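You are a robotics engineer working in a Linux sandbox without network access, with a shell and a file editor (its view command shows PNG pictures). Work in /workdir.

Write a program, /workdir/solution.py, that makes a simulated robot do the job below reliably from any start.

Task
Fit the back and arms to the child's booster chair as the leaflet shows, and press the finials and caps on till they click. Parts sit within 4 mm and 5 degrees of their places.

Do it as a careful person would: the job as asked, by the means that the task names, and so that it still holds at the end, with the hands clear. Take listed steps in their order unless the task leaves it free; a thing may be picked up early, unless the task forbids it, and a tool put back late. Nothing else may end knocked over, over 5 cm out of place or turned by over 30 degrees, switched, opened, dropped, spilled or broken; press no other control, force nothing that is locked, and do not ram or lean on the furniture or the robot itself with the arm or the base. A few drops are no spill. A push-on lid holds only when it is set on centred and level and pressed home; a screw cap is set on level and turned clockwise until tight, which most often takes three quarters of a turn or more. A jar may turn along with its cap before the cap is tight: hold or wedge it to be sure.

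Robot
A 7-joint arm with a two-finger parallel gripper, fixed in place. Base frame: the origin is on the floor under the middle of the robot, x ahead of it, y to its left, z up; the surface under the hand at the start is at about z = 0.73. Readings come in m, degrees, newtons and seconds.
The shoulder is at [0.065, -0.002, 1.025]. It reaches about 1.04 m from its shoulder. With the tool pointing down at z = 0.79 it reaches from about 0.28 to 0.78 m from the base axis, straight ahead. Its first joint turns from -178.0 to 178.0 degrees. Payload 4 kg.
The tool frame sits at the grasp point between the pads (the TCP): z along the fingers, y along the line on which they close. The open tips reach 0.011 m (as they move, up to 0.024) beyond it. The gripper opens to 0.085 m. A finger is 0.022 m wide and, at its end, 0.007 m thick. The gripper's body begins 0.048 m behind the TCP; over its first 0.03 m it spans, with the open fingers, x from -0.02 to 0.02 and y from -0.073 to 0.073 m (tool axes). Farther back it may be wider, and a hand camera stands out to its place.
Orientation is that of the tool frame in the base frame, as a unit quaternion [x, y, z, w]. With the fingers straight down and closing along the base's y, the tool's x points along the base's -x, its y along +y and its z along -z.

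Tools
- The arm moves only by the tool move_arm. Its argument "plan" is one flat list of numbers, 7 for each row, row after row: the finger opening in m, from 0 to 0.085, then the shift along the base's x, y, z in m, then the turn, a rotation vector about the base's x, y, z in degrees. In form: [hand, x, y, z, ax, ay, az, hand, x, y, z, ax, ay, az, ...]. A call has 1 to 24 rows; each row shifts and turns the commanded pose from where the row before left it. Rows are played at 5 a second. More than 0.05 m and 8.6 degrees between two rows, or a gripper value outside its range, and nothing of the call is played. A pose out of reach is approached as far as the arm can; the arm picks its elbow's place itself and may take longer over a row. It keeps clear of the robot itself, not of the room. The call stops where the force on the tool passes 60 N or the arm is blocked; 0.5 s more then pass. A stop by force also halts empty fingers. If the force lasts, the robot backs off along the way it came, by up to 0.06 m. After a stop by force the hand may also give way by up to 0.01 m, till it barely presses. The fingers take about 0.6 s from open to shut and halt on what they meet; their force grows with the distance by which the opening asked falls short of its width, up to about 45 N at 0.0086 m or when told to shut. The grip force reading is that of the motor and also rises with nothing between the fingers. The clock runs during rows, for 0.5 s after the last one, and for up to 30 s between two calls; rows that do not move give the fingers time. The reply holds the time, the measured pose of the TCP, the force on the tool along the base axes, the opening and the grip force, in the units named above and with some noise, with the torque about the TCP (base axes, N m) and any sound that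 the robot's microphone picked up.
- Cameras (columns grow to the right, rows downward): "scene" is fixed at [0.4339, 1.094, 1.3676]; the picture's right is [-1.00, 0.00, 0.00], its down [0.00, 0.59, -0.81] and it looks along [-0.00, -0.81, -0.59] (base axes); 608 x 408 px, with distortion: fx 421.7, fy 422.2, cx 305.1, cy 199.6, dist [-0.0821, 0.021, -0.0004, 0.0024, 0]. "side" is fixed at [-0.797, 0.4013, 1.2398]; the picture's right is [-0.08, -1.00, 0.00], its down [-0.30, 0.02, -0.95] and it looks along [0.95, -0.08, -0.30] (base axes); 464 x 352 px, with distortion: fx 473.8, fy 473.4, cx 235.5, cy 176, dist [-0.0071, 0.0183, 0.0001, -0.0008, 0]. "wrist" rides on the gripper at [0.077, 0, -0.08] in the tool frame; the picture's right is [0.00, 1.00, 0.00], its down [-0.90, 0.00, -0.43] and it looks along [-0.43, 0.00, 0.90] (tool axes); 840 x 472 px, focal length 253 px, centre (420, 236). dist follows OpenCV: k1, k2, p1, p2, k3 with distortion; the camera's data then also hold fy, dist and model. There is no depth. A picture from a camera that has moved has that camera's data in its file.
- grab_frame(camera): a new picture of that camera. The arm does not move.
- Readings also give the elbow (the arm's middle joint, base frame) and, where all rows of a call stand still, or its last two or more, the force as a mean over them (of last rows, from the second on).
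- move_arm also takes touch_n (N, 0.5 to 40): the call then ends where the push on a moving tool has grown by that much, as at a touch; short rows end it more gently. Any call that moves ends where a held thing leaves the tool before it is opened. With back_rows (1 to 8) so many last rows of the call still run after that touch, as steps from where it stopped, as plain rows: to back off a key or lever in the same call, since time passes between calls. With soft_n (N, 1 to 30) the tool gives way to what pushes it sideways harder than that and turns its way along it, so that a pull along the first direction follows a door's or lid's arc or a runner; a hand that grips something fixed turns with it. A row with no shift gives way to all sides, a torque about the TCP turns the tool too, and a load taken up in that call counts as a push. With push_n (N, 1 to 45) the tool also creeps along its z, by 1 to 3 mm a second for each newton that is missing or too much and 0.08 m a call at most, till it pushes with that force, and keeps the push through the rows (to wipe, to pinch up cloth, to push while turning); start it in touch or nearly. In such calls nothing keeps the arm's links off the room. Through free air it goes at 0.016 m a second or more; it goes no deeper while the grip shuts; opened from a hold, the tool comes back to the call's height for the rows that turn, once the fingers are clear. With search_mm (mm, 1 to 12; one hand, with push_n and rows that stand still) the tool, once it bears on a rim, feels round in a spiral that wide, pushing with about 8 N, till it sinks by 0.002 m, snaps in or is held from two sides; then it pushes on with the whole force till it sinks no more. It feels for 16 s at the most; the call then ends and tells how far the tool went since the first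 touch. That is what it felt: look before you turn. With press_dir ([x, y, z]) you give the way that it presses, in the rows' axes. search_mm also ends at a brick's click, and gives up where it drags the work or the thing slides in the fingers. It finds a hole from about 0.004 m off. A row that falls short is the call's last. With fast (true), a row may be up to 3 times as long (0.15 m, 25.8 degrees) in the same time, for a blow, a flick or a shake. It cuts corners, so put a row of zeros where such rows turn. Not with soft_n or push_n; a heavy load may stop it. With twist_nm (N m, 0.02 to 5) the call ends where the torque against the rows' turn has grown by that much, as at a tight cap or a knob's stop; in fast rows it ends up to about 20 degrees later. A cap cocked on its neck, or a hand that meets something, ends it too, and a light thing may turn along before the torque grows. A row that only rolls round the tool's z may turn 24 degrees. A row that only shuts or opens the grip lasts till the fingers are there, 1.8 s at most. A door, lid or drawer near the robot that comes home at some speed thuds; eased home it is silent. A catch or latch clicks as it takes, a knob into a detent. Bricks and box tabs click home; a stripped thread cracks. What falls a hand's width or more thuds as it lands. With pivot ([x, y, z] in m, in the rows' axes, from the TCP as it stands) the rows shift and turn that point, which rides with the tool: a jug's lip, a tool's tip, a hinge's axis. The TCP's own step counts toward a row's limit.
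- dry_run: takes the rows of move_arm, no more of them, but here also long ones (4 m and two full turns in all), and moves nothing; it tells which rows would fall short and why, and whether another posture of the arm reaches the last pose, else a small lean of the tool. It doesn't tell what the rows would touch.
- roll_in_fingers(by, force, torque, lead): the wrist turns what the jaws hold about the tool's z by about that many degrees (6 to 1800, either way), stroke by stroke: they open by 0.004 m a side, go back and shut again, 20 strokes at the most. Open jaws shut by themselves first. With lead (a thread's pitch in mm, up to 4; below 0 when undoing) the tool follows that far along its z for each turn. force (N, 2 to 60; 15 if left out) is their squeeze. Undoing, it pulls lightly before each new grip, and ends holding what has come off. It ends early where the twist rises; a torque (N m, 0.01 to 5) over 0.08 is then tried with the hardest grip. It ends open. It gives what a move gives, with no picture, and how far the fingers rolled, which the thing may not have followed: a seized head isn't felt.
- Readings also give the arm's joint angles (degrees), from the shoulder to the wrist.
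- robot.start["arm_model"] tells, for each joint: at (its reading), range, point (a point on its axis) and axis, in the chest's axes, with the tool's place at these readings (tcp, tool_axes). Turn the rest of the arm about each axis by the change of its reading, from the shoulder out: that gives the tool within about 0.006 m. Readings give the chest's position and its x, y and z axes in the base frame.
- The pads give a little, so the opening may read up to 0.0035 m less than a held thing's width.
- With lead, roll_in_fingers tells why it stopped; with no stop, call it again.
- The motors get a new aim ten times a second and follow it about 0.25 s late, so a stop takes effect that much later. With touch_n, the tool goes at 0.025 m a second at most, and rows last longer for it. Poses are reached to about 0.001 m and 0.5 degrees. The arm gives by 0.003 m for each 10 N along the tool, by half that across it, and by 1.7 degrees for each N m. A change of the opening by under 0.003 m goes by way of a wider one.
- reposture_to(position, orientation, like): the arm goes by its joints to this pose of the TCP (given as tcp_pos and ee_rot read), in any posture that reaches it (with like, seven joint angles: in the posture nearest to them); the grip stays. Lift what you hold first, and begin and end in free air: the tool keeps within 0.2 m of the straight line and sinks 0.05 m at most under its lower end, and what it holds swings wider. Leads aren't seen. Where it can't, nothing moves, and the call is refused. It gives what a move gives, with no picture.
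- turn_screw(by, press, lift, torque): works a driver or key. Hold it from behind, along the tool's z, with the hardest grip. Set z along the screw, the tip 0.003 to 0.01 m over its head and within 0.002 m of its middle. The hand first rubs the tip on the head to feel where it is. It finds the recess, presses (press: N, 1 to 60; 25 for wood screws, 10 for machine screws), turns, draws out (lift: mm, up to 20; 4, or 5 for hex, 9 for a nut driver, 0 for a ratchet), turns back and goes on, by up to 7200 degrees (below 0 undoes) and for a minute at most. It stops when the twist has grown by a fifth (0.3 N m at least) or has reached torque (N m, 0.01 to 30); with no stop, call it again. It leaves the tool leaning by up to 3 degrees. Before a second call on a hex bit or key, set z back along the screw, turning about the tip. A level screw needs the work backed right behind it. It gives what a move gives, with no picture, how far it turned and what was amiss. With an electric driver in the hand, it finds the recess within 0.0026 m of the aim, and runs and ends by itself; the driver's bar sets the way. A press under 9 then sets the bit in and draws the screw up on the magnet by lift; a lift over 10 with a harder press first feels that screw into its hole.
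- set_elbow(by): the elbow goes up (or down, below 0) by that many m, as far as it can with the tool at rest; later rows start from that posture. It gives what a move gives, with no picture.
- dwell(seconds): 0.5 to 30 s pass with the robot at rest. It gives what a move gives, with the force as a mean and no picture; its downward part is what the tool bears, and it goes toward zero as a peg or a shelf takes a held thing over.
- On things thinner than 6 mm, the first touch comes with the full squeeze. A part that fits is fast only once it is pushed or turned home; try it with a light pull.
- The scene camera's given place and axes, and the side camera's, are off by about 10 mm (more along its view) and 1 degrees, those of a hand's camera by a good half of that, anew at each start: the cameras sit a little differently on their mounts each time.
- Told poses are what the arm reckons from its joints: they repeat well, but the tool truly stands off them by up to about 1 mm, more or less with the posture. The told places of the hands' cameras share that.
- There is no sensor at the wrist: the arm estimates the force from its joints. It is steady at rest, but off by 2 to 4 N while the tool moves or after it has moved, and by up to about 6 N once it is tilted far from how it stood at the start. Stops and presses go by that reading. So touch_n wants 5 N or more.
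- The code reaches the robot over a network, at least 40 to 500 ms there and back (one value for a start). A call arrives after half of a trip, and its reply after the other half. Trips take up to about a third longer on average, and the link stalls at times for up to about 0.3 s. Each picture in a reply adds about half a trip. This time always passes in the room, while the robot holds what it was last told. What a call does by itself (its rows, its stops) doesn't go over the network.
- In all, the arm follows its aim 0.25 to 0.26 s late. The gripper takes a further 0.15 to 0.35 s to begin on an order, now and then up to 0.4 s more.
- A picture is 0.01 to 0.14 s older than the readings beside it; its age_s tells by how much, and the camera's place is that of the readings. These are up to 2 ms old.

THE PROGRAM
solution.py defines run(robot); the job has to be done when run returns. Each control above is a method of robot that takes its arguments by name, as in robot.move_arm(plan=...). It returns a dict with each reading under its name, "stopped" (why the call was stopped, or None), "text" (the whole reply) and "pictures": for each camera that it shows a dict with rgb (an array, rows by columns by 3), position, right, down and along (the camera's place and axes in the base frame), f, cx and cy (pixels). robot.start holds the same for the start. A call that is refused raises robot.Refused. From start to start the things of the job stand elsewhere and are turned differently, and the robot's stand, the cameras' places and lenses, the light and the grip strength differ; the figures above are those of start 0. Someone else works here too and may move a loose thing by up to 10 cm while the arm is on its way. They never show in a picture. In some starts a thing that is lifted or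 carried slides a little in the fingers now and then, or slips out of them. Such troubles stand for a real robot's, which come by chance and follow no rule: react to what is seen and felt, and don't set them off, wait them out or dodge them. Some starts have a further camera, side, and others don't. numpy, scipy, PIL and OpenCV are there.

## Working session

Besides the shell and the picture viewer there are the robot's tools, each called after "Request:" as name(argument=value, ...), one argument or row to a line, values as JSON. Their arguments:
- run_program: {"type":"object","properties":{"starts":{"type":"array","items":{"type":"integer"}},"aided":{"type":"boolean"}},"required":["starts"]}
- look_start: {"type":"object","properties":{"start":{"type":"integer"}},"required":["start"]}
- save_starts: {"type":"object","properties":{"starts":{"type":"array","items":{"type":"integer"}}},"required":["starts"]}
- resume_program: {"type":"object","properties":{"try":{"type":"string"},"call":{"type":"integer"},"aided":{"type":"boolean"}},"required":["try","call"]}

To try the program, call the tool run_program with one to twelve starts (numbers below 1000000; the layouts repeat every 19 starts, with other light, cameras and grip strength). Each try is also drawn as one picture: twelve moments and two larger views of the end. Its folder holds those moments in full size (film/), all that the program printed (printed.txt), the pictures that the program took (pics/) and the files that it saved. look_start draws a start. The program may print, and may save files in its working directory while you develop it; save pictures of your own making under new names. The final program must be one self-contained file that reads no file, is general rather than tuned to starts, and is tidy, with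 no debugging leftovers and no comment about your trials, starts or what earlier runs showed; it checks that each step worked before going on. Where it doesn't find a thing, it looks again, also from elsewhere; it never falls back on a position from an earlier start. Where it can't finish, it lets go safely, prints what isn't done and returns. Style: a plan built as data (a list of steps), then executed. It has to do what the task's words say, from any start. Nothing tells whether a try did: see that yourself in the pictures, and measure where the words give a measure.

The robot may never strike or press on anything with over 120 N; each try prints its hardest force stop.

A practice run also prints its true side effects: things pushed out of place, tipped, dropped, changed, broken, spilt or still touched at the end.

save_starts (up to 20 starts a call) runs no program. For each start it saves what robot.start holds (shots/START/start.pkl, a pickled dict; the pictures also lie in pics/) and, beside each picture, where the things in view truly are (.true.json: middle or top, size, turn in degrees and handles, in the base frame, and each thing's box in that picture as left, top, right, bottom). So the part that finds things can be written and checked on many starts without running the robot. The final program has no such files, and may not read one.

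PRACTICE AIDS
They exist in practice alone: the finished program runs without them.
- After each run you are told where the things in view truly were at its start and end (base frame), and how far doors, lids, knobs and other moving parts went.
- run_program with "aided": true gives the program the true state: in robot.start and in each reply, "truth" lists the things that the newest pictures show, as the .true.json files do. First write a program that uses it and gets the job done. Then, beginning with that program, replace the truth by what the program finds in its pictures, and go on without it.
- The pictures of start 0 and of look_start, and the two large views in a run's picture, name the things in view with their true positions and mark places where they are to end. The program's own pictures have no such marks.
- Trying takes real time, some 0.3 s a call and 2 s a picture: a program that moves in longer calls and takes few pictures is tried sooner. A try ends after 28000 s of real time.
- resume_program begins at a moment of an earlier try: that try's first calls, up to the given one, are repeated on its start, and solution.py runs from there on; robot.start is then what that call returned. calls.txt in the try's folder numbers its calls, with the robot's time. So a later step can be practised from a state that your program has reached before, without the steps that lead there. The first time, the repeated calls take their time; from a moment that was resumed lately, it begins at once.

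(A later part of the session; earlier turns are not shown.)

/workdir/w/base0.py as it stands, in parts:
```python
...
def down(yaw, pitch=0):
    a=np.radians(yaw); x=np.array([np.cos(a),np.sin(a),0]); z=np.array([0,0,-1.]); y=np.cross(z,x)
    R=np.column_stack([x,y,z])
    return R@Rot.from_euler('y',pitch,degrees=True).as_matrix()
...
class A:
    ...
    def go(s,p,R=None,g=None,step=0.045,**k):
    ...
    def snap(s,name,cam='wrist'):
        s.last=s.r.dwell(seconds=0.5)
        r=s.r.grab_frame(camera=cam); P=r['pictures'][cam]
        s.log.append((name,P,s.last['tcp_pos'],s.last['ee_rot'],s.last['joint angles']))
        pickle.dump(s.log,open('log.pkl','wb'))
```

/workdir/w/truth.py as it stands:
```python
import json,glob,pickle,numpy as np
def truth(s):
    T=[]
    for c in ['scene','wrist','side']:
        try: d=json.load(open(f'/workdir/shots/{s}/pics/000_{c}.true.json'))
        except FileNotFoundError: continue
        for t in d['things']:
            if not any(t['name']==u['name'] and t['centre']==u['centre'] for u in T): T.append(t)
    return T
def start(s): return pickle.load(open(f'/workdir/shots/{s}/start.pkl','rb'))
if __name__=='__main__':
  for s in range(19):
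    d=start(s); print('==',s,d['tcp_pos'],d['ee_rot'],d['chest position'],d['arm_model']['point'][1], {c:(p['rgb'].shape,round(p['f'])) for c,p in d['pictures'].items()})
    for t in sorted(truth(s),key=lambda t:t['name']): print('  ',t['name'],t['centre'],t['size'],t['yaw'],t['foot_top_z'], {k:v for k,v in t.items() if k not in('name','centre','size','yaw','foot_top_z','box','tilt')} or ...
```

Request:
run_program(
  starts=[5],
)

```text
start 5: the program ran to its end; ended at 23 s after 17 calls; force stops 0; side effects: none; picture: runs/005_start5/film.png
truly, at the start (base frame, m): booster chair seat middle [0.459, 0.592, 0.759], turned -124.0 degrees; chair back post middle [0.633, 0.449, 0.844], turned -42.0 degrees; chair back post middle [0.598, 0.481, 0.844], turned -42.0 degrees; chair arm post middle [0.5, 0.299, 0.795], turned -42.0 degrees; chair arm post middle [0.464, 0.331, 0.795], turned -42.0 degrees; chair spindle middle [0.6, 0.411, 0.826], turned -42.0 degrees; chair spindle middle [0.564, 0.443, 0.826], turned -42.0 degrees; chair spindle middle [0.567, 0.374, 0.826], turned -42.0 degrees; chair spindle middle [0.531, 0.406, 0.826], turned -42.0 degrees; chair spindle middle [0.533, 0.337, 0.826], turned -42.0 degrees; chair armrest middle [0.148, 0.675, 0.736], turned 77.0 degrees; chair armrest middle [0.305, 0.774, 0.736], turned -62.0 degrees; red crest rail middle [0.685, 0.383, 0.747], turned -144.0 degrees; red chair finial middle [0.283, 0.444, 0.741], turned -151.0 degrees; red chair finial middle [0.404, 0.297, 0.741], turned 108.0 degrees; dark armrest cap middle [0.232, 0.488, 0.738], turned -164.0 degrees
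truly, at the end (base frame, m): booster chair seat middle [0.459, 0.592, 0.759], turned -124.0 degrees; chair back post middle [0.633, 0.449, 0.844], turned -42.0 degrees; chair back post middle [0.598, 0.481, 0.844], turned -42.0 degrees; chair arm post middle [0.5, 0.299, 0.795], turned -42.0 degrees; chair arm post middle [0.464, 0.331, 0.795], turned -42.0 degrees; chair spindle middle [0.6, 0.411, 0.826], turned -42.0 degrees; chair spindle middle [0.564, 0.443, 0.826], turned -42.0 degrees; chair spindle middle [0.567, 0.374, 0.826], turned -42.0 degrees; chair spindle middle [0.531, 0.406, 0.826], turned -42.0 degrees; chair spindle middle [0.533, 0.337, 0.826], turned -42.0 degrees; chair armrest middle [0.148, 0.675, 0.736], turned 77.0 degrees; chair armrest middle [0.305, 0.774, 0.736], turned -62.0 degrees; red crest rail middle [0.685, 0.383, 0.747], turned -144.0 degrees; red chair finial middle [0.283, 0.444, 0.741], turned -151.0 degrees; red chair finial middle [0.404, 0.297, 0.741], turned 108.0 degrees; dark armrest cap middle [0.232, 0.488, 0.738], turned -164.0 degrees
0.4603, 0.5936, 0.8014]
ee_rot: [0.868, 0.462, 0.159, -0.085]
force: [-6.1, -8.5, 22.8]
mean force: [-4.74, -6.19, 14.92]
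wrist_torque: [-0.27, -0.23, -0.19]
finger_gap: 0.0862
finger_force: 3.1
joint angles: [55.0, 55.3, -1.8, 68.5, 2.4, 35.5, -1.5]
elbow: [0.263, 0.2799, 1.265]
joints allow a turn about the tool's z of: [210.0, -210.0]
chest position: [-0.0006, -0.0006, 1.0249]
chest axes: [[1.0, 0.0, 0.0005], [0.0, 1.0, 0.0007], [-0.0005, -0.0007, 1.0]]
time: 15.6; tcp_pos: [0.4566, 0.5879, 0.8014]; ee_rot: [0.866, 0.46, 0.174, -0.092]; force: [8.7, 10.6, 23.7]; wrist_torque: [-0.05, -0.01, -0.2]; finger_gap: 0.0866; finger_force: 4.1; joint angles: [55.0, 53.6, -1.8, 73.3, 2.6, 30.5, -1.7]; elbow: [0.259, 0.274, 1.275]; joints allow a turn about the tool's z of: [220.0, -220.0]; chest position: [-0.0003, -0.0002, 1.0249]; chest axes: [[1.0, 0.0, 0.0002], [0.0, 1.0, 0.0002], [-0.0002, -0.0002, 1.0]]
time: 17.3; tcp_pos: [0.4459, 0.5718, 0.7996]; ee_rot: [0.866, 0.46, 0.174, -0.092]; force: [10.5, 12.3, 23.7]; wrist_torque: [-0.18, 0.15, 0.14]; finger_gap: 0.0881; finger_force: 7.6; joint angles: [54.9, 51.6, -1.8, 78.3, 2.7, 27.5, -1.9]; elbow: [0.2542, 0.267, 1.2859]; joints allow a turn about the tool's z of: [220.0, -220.0]; chest position: [-0.0004, -0.0002, 1.0249]; chest axes: [[1.0, 0.0, 0.0002], [0.0, 1.0, 0.0002], [-0.0002, -0.0002, 1.0]]
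time: 18.9; tcp_pos: [0.4358, 0.5565, 0.7982]; ee_rot: [0.866, 0.46, 0.174, -0.093]; force: [10.8, 13.2, 23.2]; wrist_torque: [-0.23, 0.34, 0.05]; finger_gap: 0.0881; finger_force: 4.9; joint angles: [54.8, 49.8, -1.7, 83.0, 2.9, 24.4, -2.0]; elbow: [0.2489, 0.2592, 1.2968]; joints allow a turn about the tool's z of: [220.0, -220.0]; chest position: [-0.0004, -0.0002, 1.0249]; chest axes: [[1.0, 0.0, 0.0002], [0.0, 1.0, 0.0002], [-0.0002, -0.0002, 1.0]]
time: 20.6; tcp_pos: [0.4247, 0.5398, 0.7958]; ee_rot: [0.866, 0.46, 0.173, -0.092]; force: [9.5, 12.9, 24.4]; wrist_torque: [-0.38, 0.14, 0.05]; finger_gap: 0.0881; finger_force: 0.5; joint angles: [54.8, 48.1, -1.7, 87.6, 2.9, 21.8, -2.2]; elbow: [0.2451, 0.2529, 1.3061]; joints allow a turn about the tool's z of: [230.0, -230.0]; chest position: [-0.0003, -0.0002, 1.0249]; chest axes: [[1.0, 0.0, 0.0002], [0.0, 1.0, 0.0002], [-0.0002, -0.0002, 1.0]]
go [0.4247 0.5398 0.8958] 21.8 [0.4164, 0.528, 0.818] [2.0, 1.0, 2.0] 0.085 [54.6, 45.1, -2.1, 88.3, 3.0, 25.7, -2.2] stopped in row 3: the held thing left the tool; the commanded pose is now the measured one []
```

```bash
cd /workdir; cut -c1-420 runs/005_start5/printed.txt | head -40
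```

```text
[ 0.19115347  0.28361617 -0.93969262]
time: 5.2
tcp_pos: [0.3472, 0.4265, 1.0301]
ee_rot: [0.869, 0.463, 0.153, -0.082]
force: [0.7, 1.4, -0.6]
wrist_torque: [-0.34, -0.14, -0.17]
finger_gap: 0.085
finger_force: 0.0
joint angles: [53.5, 15.7, -3.0, 94.6, 1.0, 49.6, -0.7]
elbow: [0.1319, 0.0879, 1.43]
chest position: [0.0001, 0.0003, 1.0248]
chest axes: [[1.0, 0.0, 0.0001], [0.0, 1.0, 0.0], [-0.0001, 0.0, 1.0]]
{'stopped': None, 'text': 'would fall short: row 1 (row 1: joint 4 at its end (1 is at the shoulder); short by 0.155 m and 0.0 degrees; no clear posture reaches the last pose from here)', 'would fall short': 'row 1 (row 1: joint 4 at its end (1 is at the shoulder); short by 0.155 m and 0.0 degrees; no clear posture reaches the last pose from here)', 'pictures': {}}
{'stopped': None, 'text': 'every row is in reach', 'every row is in reach': '', 'pictures': {}}
go [0.459 0.592 0.82 ] 9.1 [0.4593, 0.5922, 0.82] [0.5, 0.3, 0.4] 0.085 [54.8, 53.9, -2.1, 67.1, 2.2, 39.1, -1.1] None []
go [0.459 0.592 0.78 ] 12.5 [0.4597, 0.5924, 0.8019] [-0.6, -0.3, -0.4] 0.085 [55.0, 55.2, -1.8, 68.1, 2.4, 36.6, -1.4] stopped in row 1: the force on the tool changed by as much as was asked; the commanded pose now lies on the row's line, as far along as the tool got []
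time: 12.5
tcp_pos: [0.4597, 0.5924, 0.8019]
ee_rot: [0.869, 0.462, 0.154, -0.082]
force: [-0.6, -0.3, -0.4]
wrist_torque: [-0.11, -0.25, -0.1]
finger_gap: 0.085
finger_force: 0.5
joint angles: [55.0, 55.2, -1.8, 68.1, 2.4, 36.6, -1.4]
elbow: [0.263, 0.2799, 1.265]
joints allow a turn about the tool's z of: [210.0, -210.0]
chest position: [0.0001, 0.0003, 1.0248]
chest axes: [[1.0, 0.0, 0.0], [0.0, 1.0, 0.0], [0.0, 0.0, 1.0]]
stopped in row 1: the force on the tool changed by as much as was asked; the commanded pose now lies on the row's line, as far along as the tool got
time: 14.0
tcp_pos: [0.4603, 0.5936, 0.8014]
ee_rot: [0.868, 0.462, 0.159, -0.085]
force: [-6.1, -8.5, 22.8]
mean force: [-4.74, -6.19, 14.92]
wrist_torque: [-0.27, -0.23, -0.19]
finger_gap: 0.0862
finger_force: 3.1
joint angles: [55.0, 55.3, -1.8, 68.5, 2.4, 35.5, -1.5]
elbow: [0.263, 0.2799, 1.265]
joints allow a turn about the tool's z of: [210.0, -210.0]
```

```bash
cd /workdir; cat w/base0.py > solution.py; cat >> solution.py <<'E'
def run(robot):
    a=A(robot)
    S=np.array([0.459,0.592,0]); Z=np.array([0,0,1.])
    az=56; e=np.array([np.cos(np.radians(az)),np.sin(np.radians(az)),0])
    R=down(az,0)
    p=S-0.165*e+1.0*Z
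    r=robot.reposture_to(position=list(p),orientation=list(Rot.from_matrix(R).as_quat()),like=[az,20,0,90,0,50,0])
    a.p=p; a.R=R
    a.go(S-0.165*e+0.81*Z,g=0.0)
    a.go(S-0.155*e+0.778*Z,g=0.0)
    r=a.go(S-0.13*e+0.778*Z,touch_n=5)
    for k in range(12):
        r=a.go(a.p+0.001*e)
        if np.linalg.norm(r['force'])>25: break
    a.go(a.p-0.02*e)
    a.go(a.p+0.1*Z)
E
```

```text
(no output)
```

Request:
run_program(
  starts=[5],
)

```text
start 5: the program ran to its end; ended at 22 s after 18 calls; force stops 0; side effects: none; picture: runs/006_start5/film.png
truly, at the start (base frame, m): booster chair seat middle [0.459, 0.592, 0.759], turned -124.0 degrees; chair back post middle [0.633, 0.449, 0.844], turned -42.0 degrees; chair back post middle [0.598, 0.481, 0.844], turned -42.0 degrees; chair arm post middle [0.5, 0.299, 0.795], turned -42.0 degrees; chair arm post middle [0.464, 0.331, 0.795], turned -42.0 degrees; chair spindle middle [0.6, 0.411, 0.826], turned -42.0 degrees; chair spindle middle [0.564, 0.443, 0.826], turned -42.0 degrees; chair spindle middle [0.567, 0.374, 0.826], turned -42.0 degrees; chair spindle middle [0.531, 0.406, 0.826], turned -42.0 degrees; chair spindle middle [0.533, 0.337, 0.826], turned -42.0 degrees; chair armrest middle [0.148, 0.675, 0.736], turned 77.0 degrees; chair armrest middle [0.305, 0.774, 0.736], turned -62.0 degrees; red crest rail middle [0.685, 0.383, 0.747], turned -144.0 degrees; red chair finial middle [0.283, 0.444, 0.741], turned -151.0 degrees; red chair finial middle [0.404, 0.297, 0.741], turned 108.0 degrees; dark armrest cap middle [0.232, 0.488, 0.738], turned -164.0 degrees
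truly, at the end (base frame, m): booster chair seat middle [0.464, 0.599, 0.759], turned -124.0 degrees; chair back post middle [0.633, 0.449, 0.844], turned -42.0 degrees; chair back post middle [0.598, 0.481, 0.844], turned -42.0 degrees; chair arm post middle [0.5, 0.299, 0.795], turned -42.0 degrees; chair arm post middle [0.464, 0.331, 0.795], turned -42.0 degrees; chair spindle middle [0.6, 0.411, 0.826], turned -42.0 degrees; chair spindle middle [0.564, 0.443, 0.826], turned -42.0 degrees; chair spindle middle [0.567, 0.374, 0.826], turned -42.0 degrees; chair spindle middle [0.531, 0.406, 0.826], turned -42.0 degrees; chair spindle middle [0.533, 0.337, 0.826], turned -42.0 degrees; chair armrest middle [0.148, 0.675, 0.736], turned 77.0 degrees; chair armrest middle [0.305, 0.774, 0.736], turned -62.0 degrees; red crest rail middle [0.685, 0.383, 0.747], turned -144.0 degrees; red chair finial middle [0.283, 0.444, 0.741], turned -151.0 degrees; red chair finial middle [0.404, 0.297, 0.741], turned 108.0 degrees; dark armrest cap middle [0.232, 0.488, 0.738], turned -164.0 degrees
go [0.3667 0.4552 0.81  ] 7.3 [0.3667, 0.455, 0.8097] [0.7, 1.9, -2.9] 0.0 [55.4, 46.3, -0.7, 82.3, 0.7, 51.5, -0.3] None []
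go [0.3723 0.4635 0.778 ] 8.3 [0.3718, 0.4635, 0.7774] [0.1, 0.2, -0.7] 0.0 [55.5, 50.3, -0.8, 80.9, 0.7, 49.0, -0.4] None []
go [0.3863 0.4842 0.778 ] 9.9 [0.3798, 0.4752, 0.778] [0.4, -2.8, -0.5] 0.0 [55.5, 51.7, -0.8, 77.5, 0.7, 51.0, -0.3] stopped in row 1: the force on the tool changed by as much as was asked; the commanded pose now lies on the row's line, as far along as the tool got []
go [0.3804 0.476  0.778 ] 10.8 [0.3798, 0.4753, 0.778] [-0.2, -4.4, 0.9] 0.0 [55.5, 51.7, -0.7, 77.4, 0.7, 51.2, -0.4] None []
go [0.3809 0.4769 0.778 ] 11.7 [0.3798, 0.4753, 0.778] [-2.6, -5.5, 1.7] 0.0 [55.5, 51.8, -0.8, 77.2, 0.7, 51.4, -0.3] None []
go [0.3815 0.4777 0.778 ] 12.5 [0.3798, 0.4753, 0.7781] [-3.2, -7.5, 1.8] 0.0 [55.5, 51.8, -0.8, 77.1, 0.7, 51.5, -0.3] None []
go [0.382  0.4785 0.778 ] 13.4 [0.3798, 0.4753, 0.7781] [-4.1, -8.8, 2.5] 0.0 [55.5, 51.9, -0.8, 77.0, 0.7, 51.7, -0.3] None []
go [0.3826 0.4793 0.778 ] 14.2 [0.3807, 0.4762, 0.7774] [-5.4, -7.4, 1.9] 0.0 [55.5, 52.1, -0.8, 76.6, 0.7, 51.9, -0.3] None []
go [0.3832 0.4802 0.778 ] 15.1 [0.3807, 0.4762, 0.7774] [-5.3, -7.3, 2.2] 0.0 [55.5, 52.1, -0.8, 76.7, 0.7, 51.8, -0.3] None []
go [0.3837 0.481  0.778 ] 16.0 [0.3819, 0.4773, 0.7769] [-4.5, -7.9, 1.9] 0.0 [55.4, 52.3, -0.8, 76.2, 0.7, 52.0, -0.3] None []
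go [0.3843 0.4818 0.778 ] 16.8 [0.3826, 0.4787, 0.777] [-3.9, -8.0, 2.0] 0.0 [55.5, 52.4, -0.8, 75.9, 0.7, 52.2, -0.3] None []
go [0.3848 0.4827 0.778 ] 17.7 [0.3826, 0.4787, 0.7771] [-4.7, -8.7, 2.2] 0.0 [55.5, 52.5, -0.8, 75.8, 0.7, 52.3, -0.3] None []
go [0.3854 0.4835 0.778 ] 18.5 [0.3838, 0.48, 0.7771] [-4.2, -8.1, 1.2] 0.0 [55.4, 52.7, -0.8, 75.3, 0.7, 52.6, -0.3] None []
go [0.386  0.4843 0.778 ] 19.4 [0.384, 0.4806, 0.777] [-4.4, -9.2, 0.3] 0.0 [55.4, 52.8, -0.8, 75.0, 0.7, 52.9, -0.3] None []
go [0.3865 0.4851 0.778 ] 20.2 [0.3853, 0.4815, 0.7769] [-6.2, -7.7, 0.9] 0.0 [55.4, 52.9, -0.8, 74.8, 0.7, 52.9, -0.2] None []
go [0.3753 0.4686 0.778 ] 21.1 [0.3762, 0.4681, 0.7787] [1.2, 0.9, -0.8] 0.0 [55.3, 50.7, -0.9, 79.6, 0.9, 49.7, -0.3] None []
go [0.3753 0.4686 0.878 ] 22.4 [0.3761, 0.4677, 0.8784] [-0.6, 0.7, -0.3] 0.0 [55.0, 42.9, -1.4, 74.7, 1.0, 62.5, -0.4] None []
```

```bash
cd /workdir; cat w/base0.py > solution.py; cat >> solution.py <<'E'
def run(robot):
    a=A(robot)
    S=np.array([0.459,0.592,0]); Z=np.array([0,0,1.])
    az=56; e=np.array([np.cos(np.radians(az)),np.sin(np.radians(az)),0])
    R=down(az,33)
    p=S-0.1*e+1.0*Z
    r=robot.reposture_to(position=list(p),orientation=list(Rot.from_matrix(R).as_quat()),like=[az,20,0,90,0,50,0])
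    a.p=p; a.R=R
    a.go(S+0.155*e+0.83*Z,g=0.075); a.snap('a'); a.snap('b','scene')
    a.go(S+0.155*e+0.765*Z,touch_n=8)
    for k in range(10):
        r=a.go(a.p-0.01*e,step=0.004)
        if np.linalg.norm(r['force'])>35: break
    a.snap('c'); a.snap('d','scene')
    a.go(a.p+0.01*e)
    a.go(a.p+0.1*Z)
E
```

```text
(no output)
```

Request:
run_program(
  starts=[5],
)

```text
start 5: the program ran to its end; ended at 33 s after 23 calls; force stops 0; side effects: none; picture: runs/007_start5/film.png
truly, at the start (base frame, m): booster chair seat middle [0.459, 0.592, 0.759], turned -124.0 degrees; chair back post middle [0.633, 0.449, 0.844], turned -42.0 degrees; chair back post middle [0.598, 0.481, 0.844], turned -42.0 degrees; chair arm post middle [0.5, 0.299, 0.795], turned -42.0 degrees; chair arm post middle [0.464, 0.331, 0.795], turned -42.0 degrees; chair spindle middle [0.6, 0.411, 0.826], turned -42.0 degrees; chair spindle middle [0.564, 0.443, 0.826], turned -42.0 degrees; chair spindle middle [0.567, 0.374, 0.826], turned -42.0 degrees; chair spindle middle [0.531, 0.406, 0.826], turned -42.0 degrees; chair spindle middle [0.533, 0.337, 0.826], turned -42.0 degrees; chair armrest middle [0.148, 0.675, 0.736], turned 77.0 degrees; chair armrest middle [0.305, 0.774, 0.736], turned -62.0 degrees; red crest rail middle [0.685, 0.383, 0.747], turned -144.0 degrees; red chair finial middle [0.283, 0.444, 0.741], turned -151.0 degrees; red chair finial middle [0.404, 0.297, 0.741], turned 108.0 degrees; dark armrest cap middle [0.232, 0.488, 0.738], turned -164.0 degrees
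truly, at the end (base frame, m): booster chair seat middle [0.421, 0.536, 0.759], turned -124.0 degrees; chair back post middle [0.633, 0.449, 0.844], turned -42.0 degrees; chair back post middle [0.598, 0.481, 0.844], turned -42.0 degrees; chair arm post middle [0.5, 0.299, 0.795], turned -42.0 degrees; chair arm post middle [0.464, 0.331, 0.795], turned -42.0 degrees; chair spindle middle [0.6, 0.411, 0.826], turned -42.0 degrees; chair spindle middle [0.564, 0.443, 0.826], turned -42.0 degrees; chair spindle middle [0.567, 0.374, 0.826], turned -42.0 degrees; chair spindle middle [0.531, 0.406, 0.826], turned -42.0 degrees; chair spindle middle [0.533, 0.337, 0.826], turned -42.0 degrees; chair armrest middle [0.148, 0.675, 0.736], turned 77.0 degrees; chair armrest middle [0.305, 0.774, 0.736], turned -62.0 degrees; red crest rail middle [0.685, 0.383, 0.747], turned -144.0 degrees; red chair finial middle [0.283, 0.444, 0.741], turned -151.0 degrees; red chair finial middle [0.404, 0.297, 0.741], turned 108.0 degrees; dark armrest cap middle [0.232, 0.488, 0.738], turned -164.0 degrees
go [0.5457 0.7205 0.83  ] 8.7 [0.5467, 0.7194, 0.8291] [0.3, 1.8, -0.6] 0.0753 [52.2, 70.9, -14.4, 34.4, 17.6, 42.7, -6.5] None []
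go [0.5457 0.7205 0.765 ] 15.5 [0.5456, 0.7205, 0.7645] [1.4, -0.7, 1.1] 0.0753 [52.5, 75.5, -13.3, 35.6, 17.9, 36.8, -7.4] None []
go [0.5401 0.7122 0.765 ] 16.8 [0.5421, 0.7142, 0.768] [5.0, 6.1, 0.8] 0.0753 [52.2, 73.5, -12.8, 40.0, 18.2, 34.2, -8.3] None []
go [0.5345 0.7039 0.765 ] 18.0 [0.5379, 0.7075, 0.7717] [6.6, 7.7, 1.8] 0.0753 [52.0, 71.6, -12.3, 43.9, 18.4, 32.0, -9.3] None []
go [0.5289 0.6956 0.765 ] 19.3 [0.5331, 0.7008, 0.7748] [8.1, 10.3, 3.5] 0.0753 [51.8, 69.8, -11.8, 47.8, 18.6, 29.6, -10.2] None []
go [0.5233 0.6873 0.765 ] 20.6 [0.5283, 0.6929, 0.7773] [7.5, 10.5, 5.5] 0.0753 [51.7, 68.0, -11.1, 51.8, 18.8, 27.2, -11.2] None []
go [0.5177 0.679  0.765 ] 21.8 [0.5234, 0.6855, 0.7796] [9.3, 12.7, 7.2] 0.0753 [51.7, 66.3, -10.5, 55.3, 19.0, 25.0, -12.0] None []
go [0.5121 0.6708 0.765 ] 23.1 [0.5185, 0.6788, 0.7819] [9.4, 12.6, 9.0] 0.0753 [51.7, 64.9, -9.9, 58.6, 19.1, 22.9, -12.7] None []
go [0.5065 0.6625 0.765 ] 24.3 [0.5132, 0.6714, 0.7837] [9.6, 15.4, 9.7] 0.0753 [51.8, 63.4, -9.2, 61.9, 19.2, 20.6, -13.4] None []
go [0.5009 0.6542 0.765 ] 25.6 [0.5084, 0.6643, 0.786] [11.0, 15.2, 11.5] 0.0753 [51.9, 62.0, -8.6, 64.8, 19.3, 18.9, -14.0] None []
go [0.4953 0.6459 0.765 ] 26.8 [0.5028, 0.6566, 0.7879] [11.3, 13.8, 13.2] 0.0753 [52.0, 60.6, -8.0, 67.8, 19.3, 17.0, -14.6] None []
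go [0.4898 0.6376 0.765 ] 28.1 [0.4985, 0.65, 0.79] [10.7, 16.3, 14.6] 0.0753 [52.3, 59.4, -7.1, 70.6, 19.4, 14.8, -15.3] None []
go [0.4953 0.6459 0.765 ] 31.8 [0.5003, 0.6527, 0.7855] [4.9, 7.7, 14.8] 0.076 [52.1, 60.5, -7.9, 68.3, 19.3, 17.1, -14.7] None []
go [0.4953 0.6459 0.865 ] 33.0 [0.4948, 0.6444, 0.8645] [1.5, 0.9, -1.6] 0.0753 [50.5, 53.6, -11.4, 66.4, 17.7, 28.3, -11.9] None []
```

```bash
mkdir -p /workdir/src; cd /workdir; cat > src/a_core.py <<'E'
import cv2
import numpy as np
from scipy import ndimage
from scipy.optimize import least_squares, minimize
from scipy.spatial.transform import Rotation

UP = np.array([0.0, 0.0, 1.0])


class Trouble(Exception):
    """A step did not work out."""


# --------------------------------------------------------------------------- geometry

def heading(degrees):
    a = np.radians(degrees)
    return np.array([np.cos(a), np.sin(a), 0.0])


def bearing(v):
    return float(np.degrees(np.arctan2(v[1], v[0])))


def wrap(degrees):
    return (degrees + 180.0) % 360.0 - 180.0


def norm(v):
    return float(np.linalg.norm(v))


def unit(v):
    return np.asarray(v, float) / norm(v)


def at_height(p, z):
    return np.array([p[0], p[1], z], float)


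def turn(vector):
    """Rotation matrix of a rotation vector in degrees."""
    return cv2.Rodrigues(np.radians(np.asarray(vector, float)))[0]


def turn_between(a, b):
    """Rotation vector (degrees, base axes) that takes orientation a to b."""
    return Rotation.from_matrix(b @ a.T).as_rotvec(degrees=True)


def hand(yaw, pitch=0.0, roll=0.0):
    """Fingers down, camera toward yaw; pitch swings the tips to the camera's side, roll to tool y."""
    x = heading(yaw)
    return np.column_stack([x, np.cross(-UP, x), -UP]) @ turn([0, pitch, 0]) @ turn([-roll, 0, 0])


class Pose:
    def __init__(self, p, R=None):
        self.p = np.array(p, float)
        self.R = np.eye(3) if R is None else np.array(R, float)

    @classmethod
    def flat(cls, p, yaw):
        return cls(p, turn([0, 0, yaw]))

    @property
    def yaw(self):
        return bearing(self.R[:, 0])

    def __call__(self, points):
        return np.asarray(points, float) @ self.R.T + self.p

    def __mul__(self, other):
        return Pose(self(other.p), self.R @ other.R)

    def inverse(self):
        return Pose(-self.R.T @ self.p, self.R.T)

    def local(self, points):
        return (np.asarray(points, float) - self.p) @ self.R

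    def shifted(self, d):
        return Pose(self.p + d, self.R)

    def raised(self, dz):
        return self.shifted(dz * UP)

    def nudged(self, d):
        """Moved by d[:3] (m) and turned by d[3:] (degrees), both in its own axes."""
        return self * Pose(d[:3], turn(d[3:6]))


# --------------------------------------------------------------------------- the arm

class Kinematics:
    """The arm as shoulder, elbow and wrist, with the elbow straight up."""

    def __init__(self, start):
        model = start["arm_model"]
        points = np.array(model["point"]) + start["chest position"]
        self.shoulder = at_height(points[0], points[1][2])
        self.upper = norm(points[3] - points[1])
        self.fore = norm(points[5] - points[3])
        self.tool = norm(np.array(model["tcp"]) + start["chest position"] - points[5])

    def outward(self, p):
        return bearing(np.asarray(p)[:2] - self.shoulder[:2])

    def radius(self, p):
        return norm(np.asarray(p)[:2] - self.shoulder[:2])

    def stretch(self, pose):
        return norm(pose.p - self.tool * pose.R[:, 2] - self.shoulder)

    def joints(self, pose):
        z = pose.R[:, 2]
        w = pose.p - self.tool * z - self.shoulder
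        a, b = self.upper, self.fore
        bend = np.arccos(np.clip((w @ w - a * a - b * b) / (2 * a * b), -1, 1))
        lift = np.arctan2(np.hypot(w[0], w[1]), w[2]) - np.arctan2(b * np.sin(bend), a + b * np.cos(bend))
        out = heading(bearing(w))
        along = np.sin(lift + bend) * out + np.cos(lift + bend) * UP
        under = np.cos(lift + bend) * out - np.sin(lift + bend) * UP
        left = np.array([-out[1], out[0], 0.0])
        swivel = np.arctan2(-z @ left, z @ under)
        hinge = np.cos(swivel) * left + np.sin(swivel) * under
        spin = np.arctan2(pose.R[:, 0] @ hinge, -pose.R[:, 1] @ hinge)
        wrist = np.arccos(np.clip(z @ along, -1, 1))
        return np.array([bearing(w), *np.degrees([lift, 0.0, bend, swivel, wrist, spin])])

    def slack(self, pose):
        """How far the pose is from the nearest limit: 1 or more is easy, under 0 is not to be tried."""
        q = self.joints(pose)
        return min((self.upper + self.fore - 0.008 - self.stretch(pose)) / 0.03, (138 - q[3]) / 10,
                   (q[5] - 12) / 12, (112 - q[5]) / 8, (100 - abs(q[4])) / 30, (160 - abs(q[6])) / 20)
E
python3 - <<'E'
import sys,re; sys.path.insert(0,'/workdir/w'); sys.path.insert(0,'/workdir/src')
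from a_core import *
from truth import *
st=start(0); K=Kinematics(st); m=st['arm_model']
def fk(q):
    T=Pose([0,0,0])
    for a,p,q0,qq in zip(m['axis'],m['point'],m['at'],q):
        R=turn(np.array(a)*(qq-q0)); T=T*Pose(np.array(p)-R@np.array(p),R)
    T=T*Pose(m['tcp'],np.array(m['tool_axes']).T); return T.shifted(st['chest position'])
for q in [[63.3,18.5,-0.3,91,0.1,70.6,116.4],[40,40,0,60,30,50,20],[10,50,0,40,-40,70,-100]]:
    print(q,K.joints(fk(q)).round(1))
print(fk([55.0, 55.2, -1.8, 68.1, 2.4, 36.6, -1.4]).p, fk([71.0, 47.4, 20.1, 78.1, 32.2, 68.5, 64.7]).p)
print(hand(56,20)[:,2],hand(0,0,10))
E
```

```text
[63.3, 18.5, -0.3, 91, 0.1, 70.6, 116.4] [ 63.7  18.5   0.   91.   -0.   70.6 116.3]
[40, 40, 0, 60, 30, 50, 20] [40.1 40.   0.  60.1 30.1 50.  19.8]
[10, 50, 0, 40, -40, 70, -100] [  10.1   50.     0.    39.9  -40.    70.  -100.1]
[0.45964234 0.59225623 0.80218264] [0.49923856 0.33979631 0.91916326]
[ 0.19125524  0.28354755 -0.93969262] [[ 1.          0.          0.        ]
 [ 0.         -0.98480775 -0.17364818]
 [ 0.          0.17364818 -0.98480775]]
```

```bash
cd /workdir; cat > src/b_arm.py <<'E'


class Arm:
    """Straight moves of the tool, with the commanded pose kept in step with the robot's."""

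    def __init__(self, robot):
        self.robot = robot
        self.kin = Kinematics(robot.start)
        self.reply = robot.start
        self.aim = self.measured
        self.opening = min(robot.start["finger_gap"], 0.085)
        self.heard = []

    @property
    def measured(self):
        return Pose(self.reply["tcp_pos"], Rotation.from_quat(self.reply["ee_rot"]).as_matrix())

    @property
    def force(self):
        return np.array(self.reply.get("mean force", self.reply["force"]), float)

    @property
    def gap(self):
        return self.reply["finger_gap"]

    def note(self, reply):
        self.reply = reply
        self.heard += [line for line in reply["text"].splitlines() if line.startswith(("sound", "heard"))]

    def play(self, rows, **options):
        """Plays rows of (shift, turn); gives why it stopped early, or None."""
        for i in range(0, len(rows), 24):
            plan = [float(v) for row in rows[i:i + 24] for v in (self.opening, *row)]
            self.note(self.robot.move_arm(plan=plan, **options))
            stop = self.reply["stopped"] or next((k for k in self.reply if k.startswith("out of reach")), None)
            if stop:
                self.aim = self.measured
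                return stop
        return None

    def rows_through(self, poses, step, swing):
        rows, last = [], self.aim
        for pose in poses:
            shift, rotation = pose.p - last.p, turn_between(last.R, pose.R)
            count = int(max(1, np.ceil(norm(shift) / step - 1e-6), np.ceil(norm(rotation) / swing - 1e-6)))
            rows += [np.r_[shift, rotation] / count] * count
            last = pose
        return rows

    def move(self, *poses, step=0.04, swing=8.0, rest=0):
        rows = self.rows_through(poses, step, swing) + [np.zeros(6)] * rest
        self.aim = poses[-1]
        stop = self.play(rows)
        if stop:
            raise Trouble(f"the move ended early ({stop})")

    def feel(self, pose, newtons, step=0.004):
        """Moves toward the pose; True if it touched something on the way."""
        rows = self.rows_through([pose], step, 4.0)
        self.aim = pose
        return self.play(rows, touch_n=newtons) is not None

    def grip(self, opening, rest=2):
        self.opening = float(np.clip(opening, 0.0, 0.085))
        self.play([np.zeros(6)] * (1 + rest))

    def trim(self, shift=0.0004, angle=0.15, tries=3):
        """Takes out what the tool lacks of its commanded pose."""
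        for _ in range(tries):
            lack = np.r_[self.aim.p - self.measured.p, turn_between(self.measured.R, self.aim.R)]
            if norm(lack[:3]) < shift and norm(lack[3:]) < angle:
                break
            self.play([lack, np.zeros(6)])

    def reposture(self, pose):
        try:
            self.note(self.robot.reposture_to(position=pose.p.tolist(), like=self.kin.joints(pose).tolist(),
                                              orientation=Rotation.from_matrix(pose.R).as_quat().tolist()))
        except self.robot.Refused as refusal:
            raise Trouble(f"no way to change the posture ({refusal})") from None
        self.aim = self.measured if self.reply["stopped"] else pose

    def picture(self, camera="wrist"):
        return self.robot.grab_frame(camera=camera)["pictures"][camera]
E
cat > w/survey.py <<'E'
import pickle
def run(robot):
    arm=Arm(robot); K=arm.kin; log=[]
    def snap(name):
        P=arm.picture(); log.append(dict(name=name,pic=P,p=arm.measured.p,R=arm.measured.R,gap=arm.gap))
        print(name,arm.reply['time'],arm.reply['joint angles'],(1000*(arm.measured.p-arm.aim.p)).round(1),turn_between(arm.aim.R,arm.measured.R).round(2))
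    T=robot.start['truth']
    seat=[t for t in T if 'seat' in t['name']][0]; S=np.array(seat['centre']); az=K.outward(S); sy=seat['yaw']
    def polar(r,a,z): return at_height(K.shoulder+r*heading(a),z)
    arm.reposture(Pose(polar(0.40,az,1.06),hand(az,10))); arm.move(arm.aim); snap('A')
    arm.opening=0.0
    arm.move(Pose(polar(0.50,az+22,1.08),hand(az+22,20)),rest=1); snap('C')
    arm.move(Pose(polar(0.52,az-22,1.08),hand(az-22,20)),rest=1); snap('B')
    R=min(K.radius(S),0.64)
    arm.move(Pose(polar(R-0.03,az,1.02),hand(az-90,0)),rest=1); snap('D')
    R=min(K.radius(S),0.67)
    arm.move(Pose(polar(R,az,0.89),hand(az-90,0)),rest=1); snap('E')
    arm.move(Pose(polar(R-0.03,az,0.89),hand(az,20)),rest=1); snap('F')
    arm.opening=0.085
    arm.move(Pose(polar(R,az,0.89),hand(az+90,0)),rest=1); snap('G')
    arm.move(Pose(polar(R,az,0.89),hand(az+155,0)),rest=1); snap('H')
    pickle.dump(dict(log=log,start=robot.start),open('log.pkl','wb'))
E
cat src/a_core.py src/b_arm.py w/survey.py > solution.py
```

```text
(no output)
```

Request:
run_program(
  starts=[12,17,5],
  aided=true,
)

```text
start 12: the program crashed; ended at 6 s after 4 calls; force stops 0; side effects: none; picture: runs/008_start12/film.png
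truly, at the start (base frame, m): booster chair seat middle [0.431, 0.424, 0.759], turned -121.0 degrees; chair back post middle [0.662, 0.314, 0.844], turned -44.0 degrees; chair back post middle [0.627, 0.347, 0.844], turned -44.0 degrees; chair arm post middle [0.523, 0.17, 0.795], turned -44.0 degrees; chair arm post middle [0.488, 0.203, 0.795], turned -44.0 degrees; chair spindle middle [0.627, 0.278, 0.826], turned -44.0 degrees; chair spindle middle [0.593, 0.311, 0.826], turned -44.0 degrees; chair spindle middle [0.592, 0.242, 0.826], turned -44.0 degrees; chair spindle middle [0.558, 0.275, 0.826], turned -44.0 degrees; chair spindle middle [0.558, 0.206, 0.826], turned -44.0 degrees; chair armrest middle [0.656, 0.509, 0.736], turned -122.0 degrees; chair armrest middle [0.384, 0.662, 0.736], turned 151.0 degrees; red crest rail middle [0.689, 0.253, 0.747], turned -141.0 degrees; red chair finial middle [0.189, 0.517, 0.741], turned -54.0 degrees; red chair finial middle [0.203, 0.443, 0.741], turned -40.0 degrees; dark armrest cap middle [0.358, 0.237, 0.738], turned 51.0 degrees
truly, at the end (base frame, m): booster chair seat middle [0.431, 0.424, 0.759], turned -121.0 degrees; chair back post middle [0.662, 0.314, 0.844], turned -44.0 degrees; chair back post middle [0.627, 0.347, 0.844], turned -44.0 degrees; chair arm post middle [0.523, 0.17, 0.795], turned -44.0 degrees; chair arm post middle [0.488, 0.203, 0.795], turned -44.0 degrees; chair spindle middle [0.627, 0.278, 0.826], turned -44.0 degrees; chair spindle middle [0.593, 0.311, 0.826], turned -44.0 degrees; chair spindle middle [0.592, 0.242, 0.826], turned -44.0 degrees; chair spindle middle [0.558, 0.275, 0.826], turned -44.0 degrees; chair spindle middle [0.558, 0.206, 0.826], turned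 -44.0 degrees; chair armrest middle [0.656, 0.509, 0.736], turned -122.0 degrees; chair armrest middle [0.384, 0.662, 0.736], turned 151.0 degrees; red crest rail middle [0.689, 0.253, 0.747], turned -141.0 degrees; red chair finial middle [0.189, 0.517, 0.741], turned -54.0 degrees; red chair finial middle [0.203, 0.443, 0.741], turned -40.0 degrees; dark armrest cap middle [0.358, 0.237, 0.738], turned 51.0 degrees
A 4.6 [-84.5, -11.4, -59.0, 100.4, -12.2, 70.9, -87.7] [0.2 0.2 0.1] [-0.18  0.04  0.14]
Traceback (most recent call last):
  File "solution.py", line 231, in run
    arm.move(Pose(polar(0.50,az+22,1.08),hand(az+22,20)),rest=1); snap('C')
    ~~~~~~~~^^^^^^^^^^^^^^^^^^^^^^^^^^^^^^^^^^^^^^^^^^^^^^^^^^^^
  File "solution.py", line 190, in move
    raise Trouble(f"the move ended early ({stop})")
<run_path>.Trouble: the move ended early (stopped in row 2: the arm was blocked (upper arm on the robot's body); the commanded pose is now the measured one)

start 17: the program ran to its end; ended at 30 s after 17 calls; force stops 0; side effects: none; picture: runs/008_start17/film.png
truly, at the start (base frame, m): booster chair seat middle [0.687, 0.089, 0.759], turned -171.0 degrees; chair back post middle [0.716, -0.145, 0.844], turned -89.0 degrees; chair back post middle [0.715, -0.097, 0.844], turned -89.0 degrees; chair arm post middle [0.516, -0.149, 0.795], turned -89.0 degrees; chair arm post middle [0.515, -0.101, 0.795], turned -89.0 degrees; chair spindle middle [0.666, -0.146, 0.826], turned -89.0 degrees; chair spindle middle [0.665, -0.098, 0.826], turned -89.0 degrees; chair spindle middle [0.616, -0.147, 0.826], turned -89.0 degrees; chair spindle middle [0.615, -0.099, 0.826], turned -89.0 degrees; chair spindle middle [0.566, -0.148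, 0.826], turned -89.0 degrees; chair armrest middle [0.62, 0.266, 0.736], turned -96.0 degrees; chair armrest middle [0.717, 0.348, 0.736], turned 80.0 degrees; red crest rail middle [0.581, -0.227, 0.747], turned 2.0 degrees; red chair finial middle [0.557, 0.387, 0.741], turned -176.0 degrees; red chair finial middle [0.469, 0.067, 0.741], turned 132.0 degrees; dark armrest cap middle [0.392, 0.105, 0.738], turned -171.0 degrees
truly, at the end (base frame, m): booster chair seat middle [0.687, 0.089, 0.759], turned -171.0 degrees; chair back post middle [0.716, -0.145, 0.844], turned -89.0 degrees; chair back post middle [0.715, -0.097, 0.844], turned -89.0 degrees; chair arm post middle [0.516, -0.149, 0.795], turned -89.0 degrees; chair arm post middle [0.515, -0.101, 0.795], turned -89.0 degrees; chair spindle middle [0.666, -0.146, 0.826], turned -89.0 degrees; chair spindle middle [0.665, -0.098, 0.826], turned -89.0 degrees; chair spindle middle [0.616, -0.147, 0.826], turned -89.0 degrees; chair spindle middle [0.615, -0.099, 0.826], turned -89.0 degrees; chair spindle middle [0.566, -0.148, 0.826], turned -89.0 degrees; chair armrest middle [0.62, 0.266, 0.736], turned -96.0 degrees; chair armrest middle [0.717, 0.348, 0.736], turned 80.0 degrees; red crest rail middle [0.581, -0.227, 0.747], turned 2.0 degrees; red chair finial middle [0.557, 0.387, 0.741], turned -176.0 degrees; red chair finial middle [0.469, 0.067, 0.741], turned 132.0 degrees; dark armrest cap middle [0.392, 0.105, 0.738], turned -171.0 degrees
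A 8.4 [13.0, 5.7, 5.7, 98.8, -0.8, 65.7, 1.1] [ 0.3 -0.  -0.4] [-0.03  0.22 -0.02]
C 10.7 [21.2, 12.4, -11.1, 89.9, 3.5, 57.8, -2.9] [-0.2  0.4 -0.4] [ 0.04 -0.14 -0.07]
B 14.0 [-7.6, 14.6, 8.9, 86.7, -3.6, 59.1, 3.1] [-0.  -0.6  0. ] [ 0.28  0.13 -0.14]
D 17.0 [17.2, 44.0, 24.7, 47.7, -17.0, 90.9, -81.1] [ 0.  -0.4 -0.8] [0.16 0.01 0.11]
E 19.0 [17.1, 52.6, 23.0, 54.9, -18.8, 75.6, -79.6] [-0.5 -0.2 -1.2] [0.16 0.01 0.11]
F 22.7 [7.4, 35.5, -0.6, 90.9, 0.6, 33.6, -0.1] [-0.2 -0.8  0.5] [-0.06  0.01  0.18]
G 26.3 [-0.9, 54.1, -23.2, 53.2, 19.2, 76.0, 80.1] [-0.2 -0.1 -0.9] [-0.17  0.15  0.11]
H 29.3 [-5.2, 56.4, -35.8, 53.0, 30.0, 78.2, 139.9] [ 0.3 -0.3 -0.4] [-0.13 -0.1   0.24]

start 5: the program ran to its end; ended at 26 s after 17 calls; force stops 0; side effects: none; picture: runs/008_start5/film.png
truly, at the start (base frame, m): booster chair seat middle [0.459, 0.592, 0.759], turned -124.0 degrees; chair back post middle [0.633, 0.449, 0.844], turned -42.0 degrees; chair back post middle [0.598, 0.481, 0.844], turned -42.0 degrees; chair arm post middle [0.5, 0.299, 0.795], turned -42.0 degrees; chair arm post middle [0.464, 0.331, 0.795], turned -42.0 degrees; chair spindle middle [0.6, 0.411, 0.826], turned -42.0 degrees; chair spindle middle [0.564, 0.443, 0.826], turned -42.0 degrees; chair spindle middle [0.567, 0.374, 0.826], turned -42.0 degrees; chair spindle middle [0.531, 0.406, 0.826], turned -42.0 degrees; chair spindle middle [0.533, 0.337, 0.826], turned -42.0 degrees; chair armrest middle [0.148, 0.675, 0.736], turned 77.0 degrees; chair armrest middle [0.305, 0.774, 0.736], turned -62.0 degrees; red crest rail middle [0.685, 0.383, 0.747], turned -144.0 degrees; red chair finial middle [0.283, 0.444, 0.741], turned -151.0 degrees; red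 chair finial middle [0.404, 0.297, 0.741], turned 108.0 degrees; dark armrest cap middle [0.232, 0.488, 0.738], turned -164.0 degrees
truly, at the end (base frame, m): booster chair seat middle [0.459, 0.592, 0.759], turned -124.0 degrees; chair back post middle [0.633, 0.449, 0.844], turned -42.0 degrees; chair back post middle [0.598, 0.481, 0.844], turned -42.0 degrees; chair arm post middle [0.5, 0.299, 0.795], turned -42.0 degrees; chair arm post middle [0.464, 0.331, 0.795], turned -42.0 degrees; chair spindle middle [0.6, 0.411, 0.826], turned -42.0 degrees; chair spindle middle [0.564, 0.443, 0.826], turned -42.0 degrees; chair spindle middle [0.567, 0.374, 0.826], turned -42.0 degrees; chair spindle middle [0.531, 0.406, 0.826], turned -42.0 degrees; chair spindle middle [0.533, 0.337, 0.826], turned -42.0 degrees; chair armrest middle [0.148, 0.675, 0.736], turned 77.0 degrees; chair armrest middle [0.305, 0.774, 0.736], turned -62.0 degrees; red crest rail middle [0.685, 0.383, 0.747], turned -144.0 degrees; red chair finial middle [0.283, 0.444, 0.741], turned -151.0 degrees; red chair finial middle [0.404, 0.297, 0.741], turned 108.0 degrees; dark armrest cap middle [0.232, 0.488, 0.738], turned -164.0 degrees
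A 6.0 [55.6, 5.8, -0.3, 98.7, 0.1, 65.6, 0.0] [-0.5 -0.2  0. ] [-0.09 -0.05 -0.01]
C 8.3 [68.6, 12.6, -11.8, 89.5, 3.8, 58.4, -3.1] [-0.3  0.  -0.3] [-0.28 -0.07 -0.06]
B 11.4 [38.2, 14.4, 6.1, 87.0, -2.6, 58.7, 2.5] [-0.2 -0.6 -0.2] [0.22 0.06 0.17]
D 14.3 [64.2, 45.3, 22.7, 44.9, -15.9, 92.0, -82.1] [-0.6  1.1 -1.3] [-0.03 -0.11  0.27]
E 16.2 [62.2, 59.1, 20.8, 40.0, -17.9, 83.0, -82.5] [ 0.2  0.6 -1.3] [0.   0.   0.27]
F 19.7 [56.1, 39.7, 0.1, 82.6, 0.1, 37.7, 0.2] [-0.6  0.6 -0.2] [-0.13 -0.19  0.2 ]
G 23.2 [49.9, 60.1, -21.0, 39.3, 18.3, 82.6, 83.0] [-0.2  0.1 -0.7] [-0.03 -0.11  0.16]
H 26.1 [47.3, 61.6, -31.4, 38.9, 27.5, 84.1, 144.6] [-0.1  0.2 -0.6] [ 0.03 -0.11  0.09]
```

```bash
ls /workdir/runs
```

```text
002_start7
003_start0
004_start0
005_start5
006_start5
007_start5
008_start12
008_start17
008_start5
```

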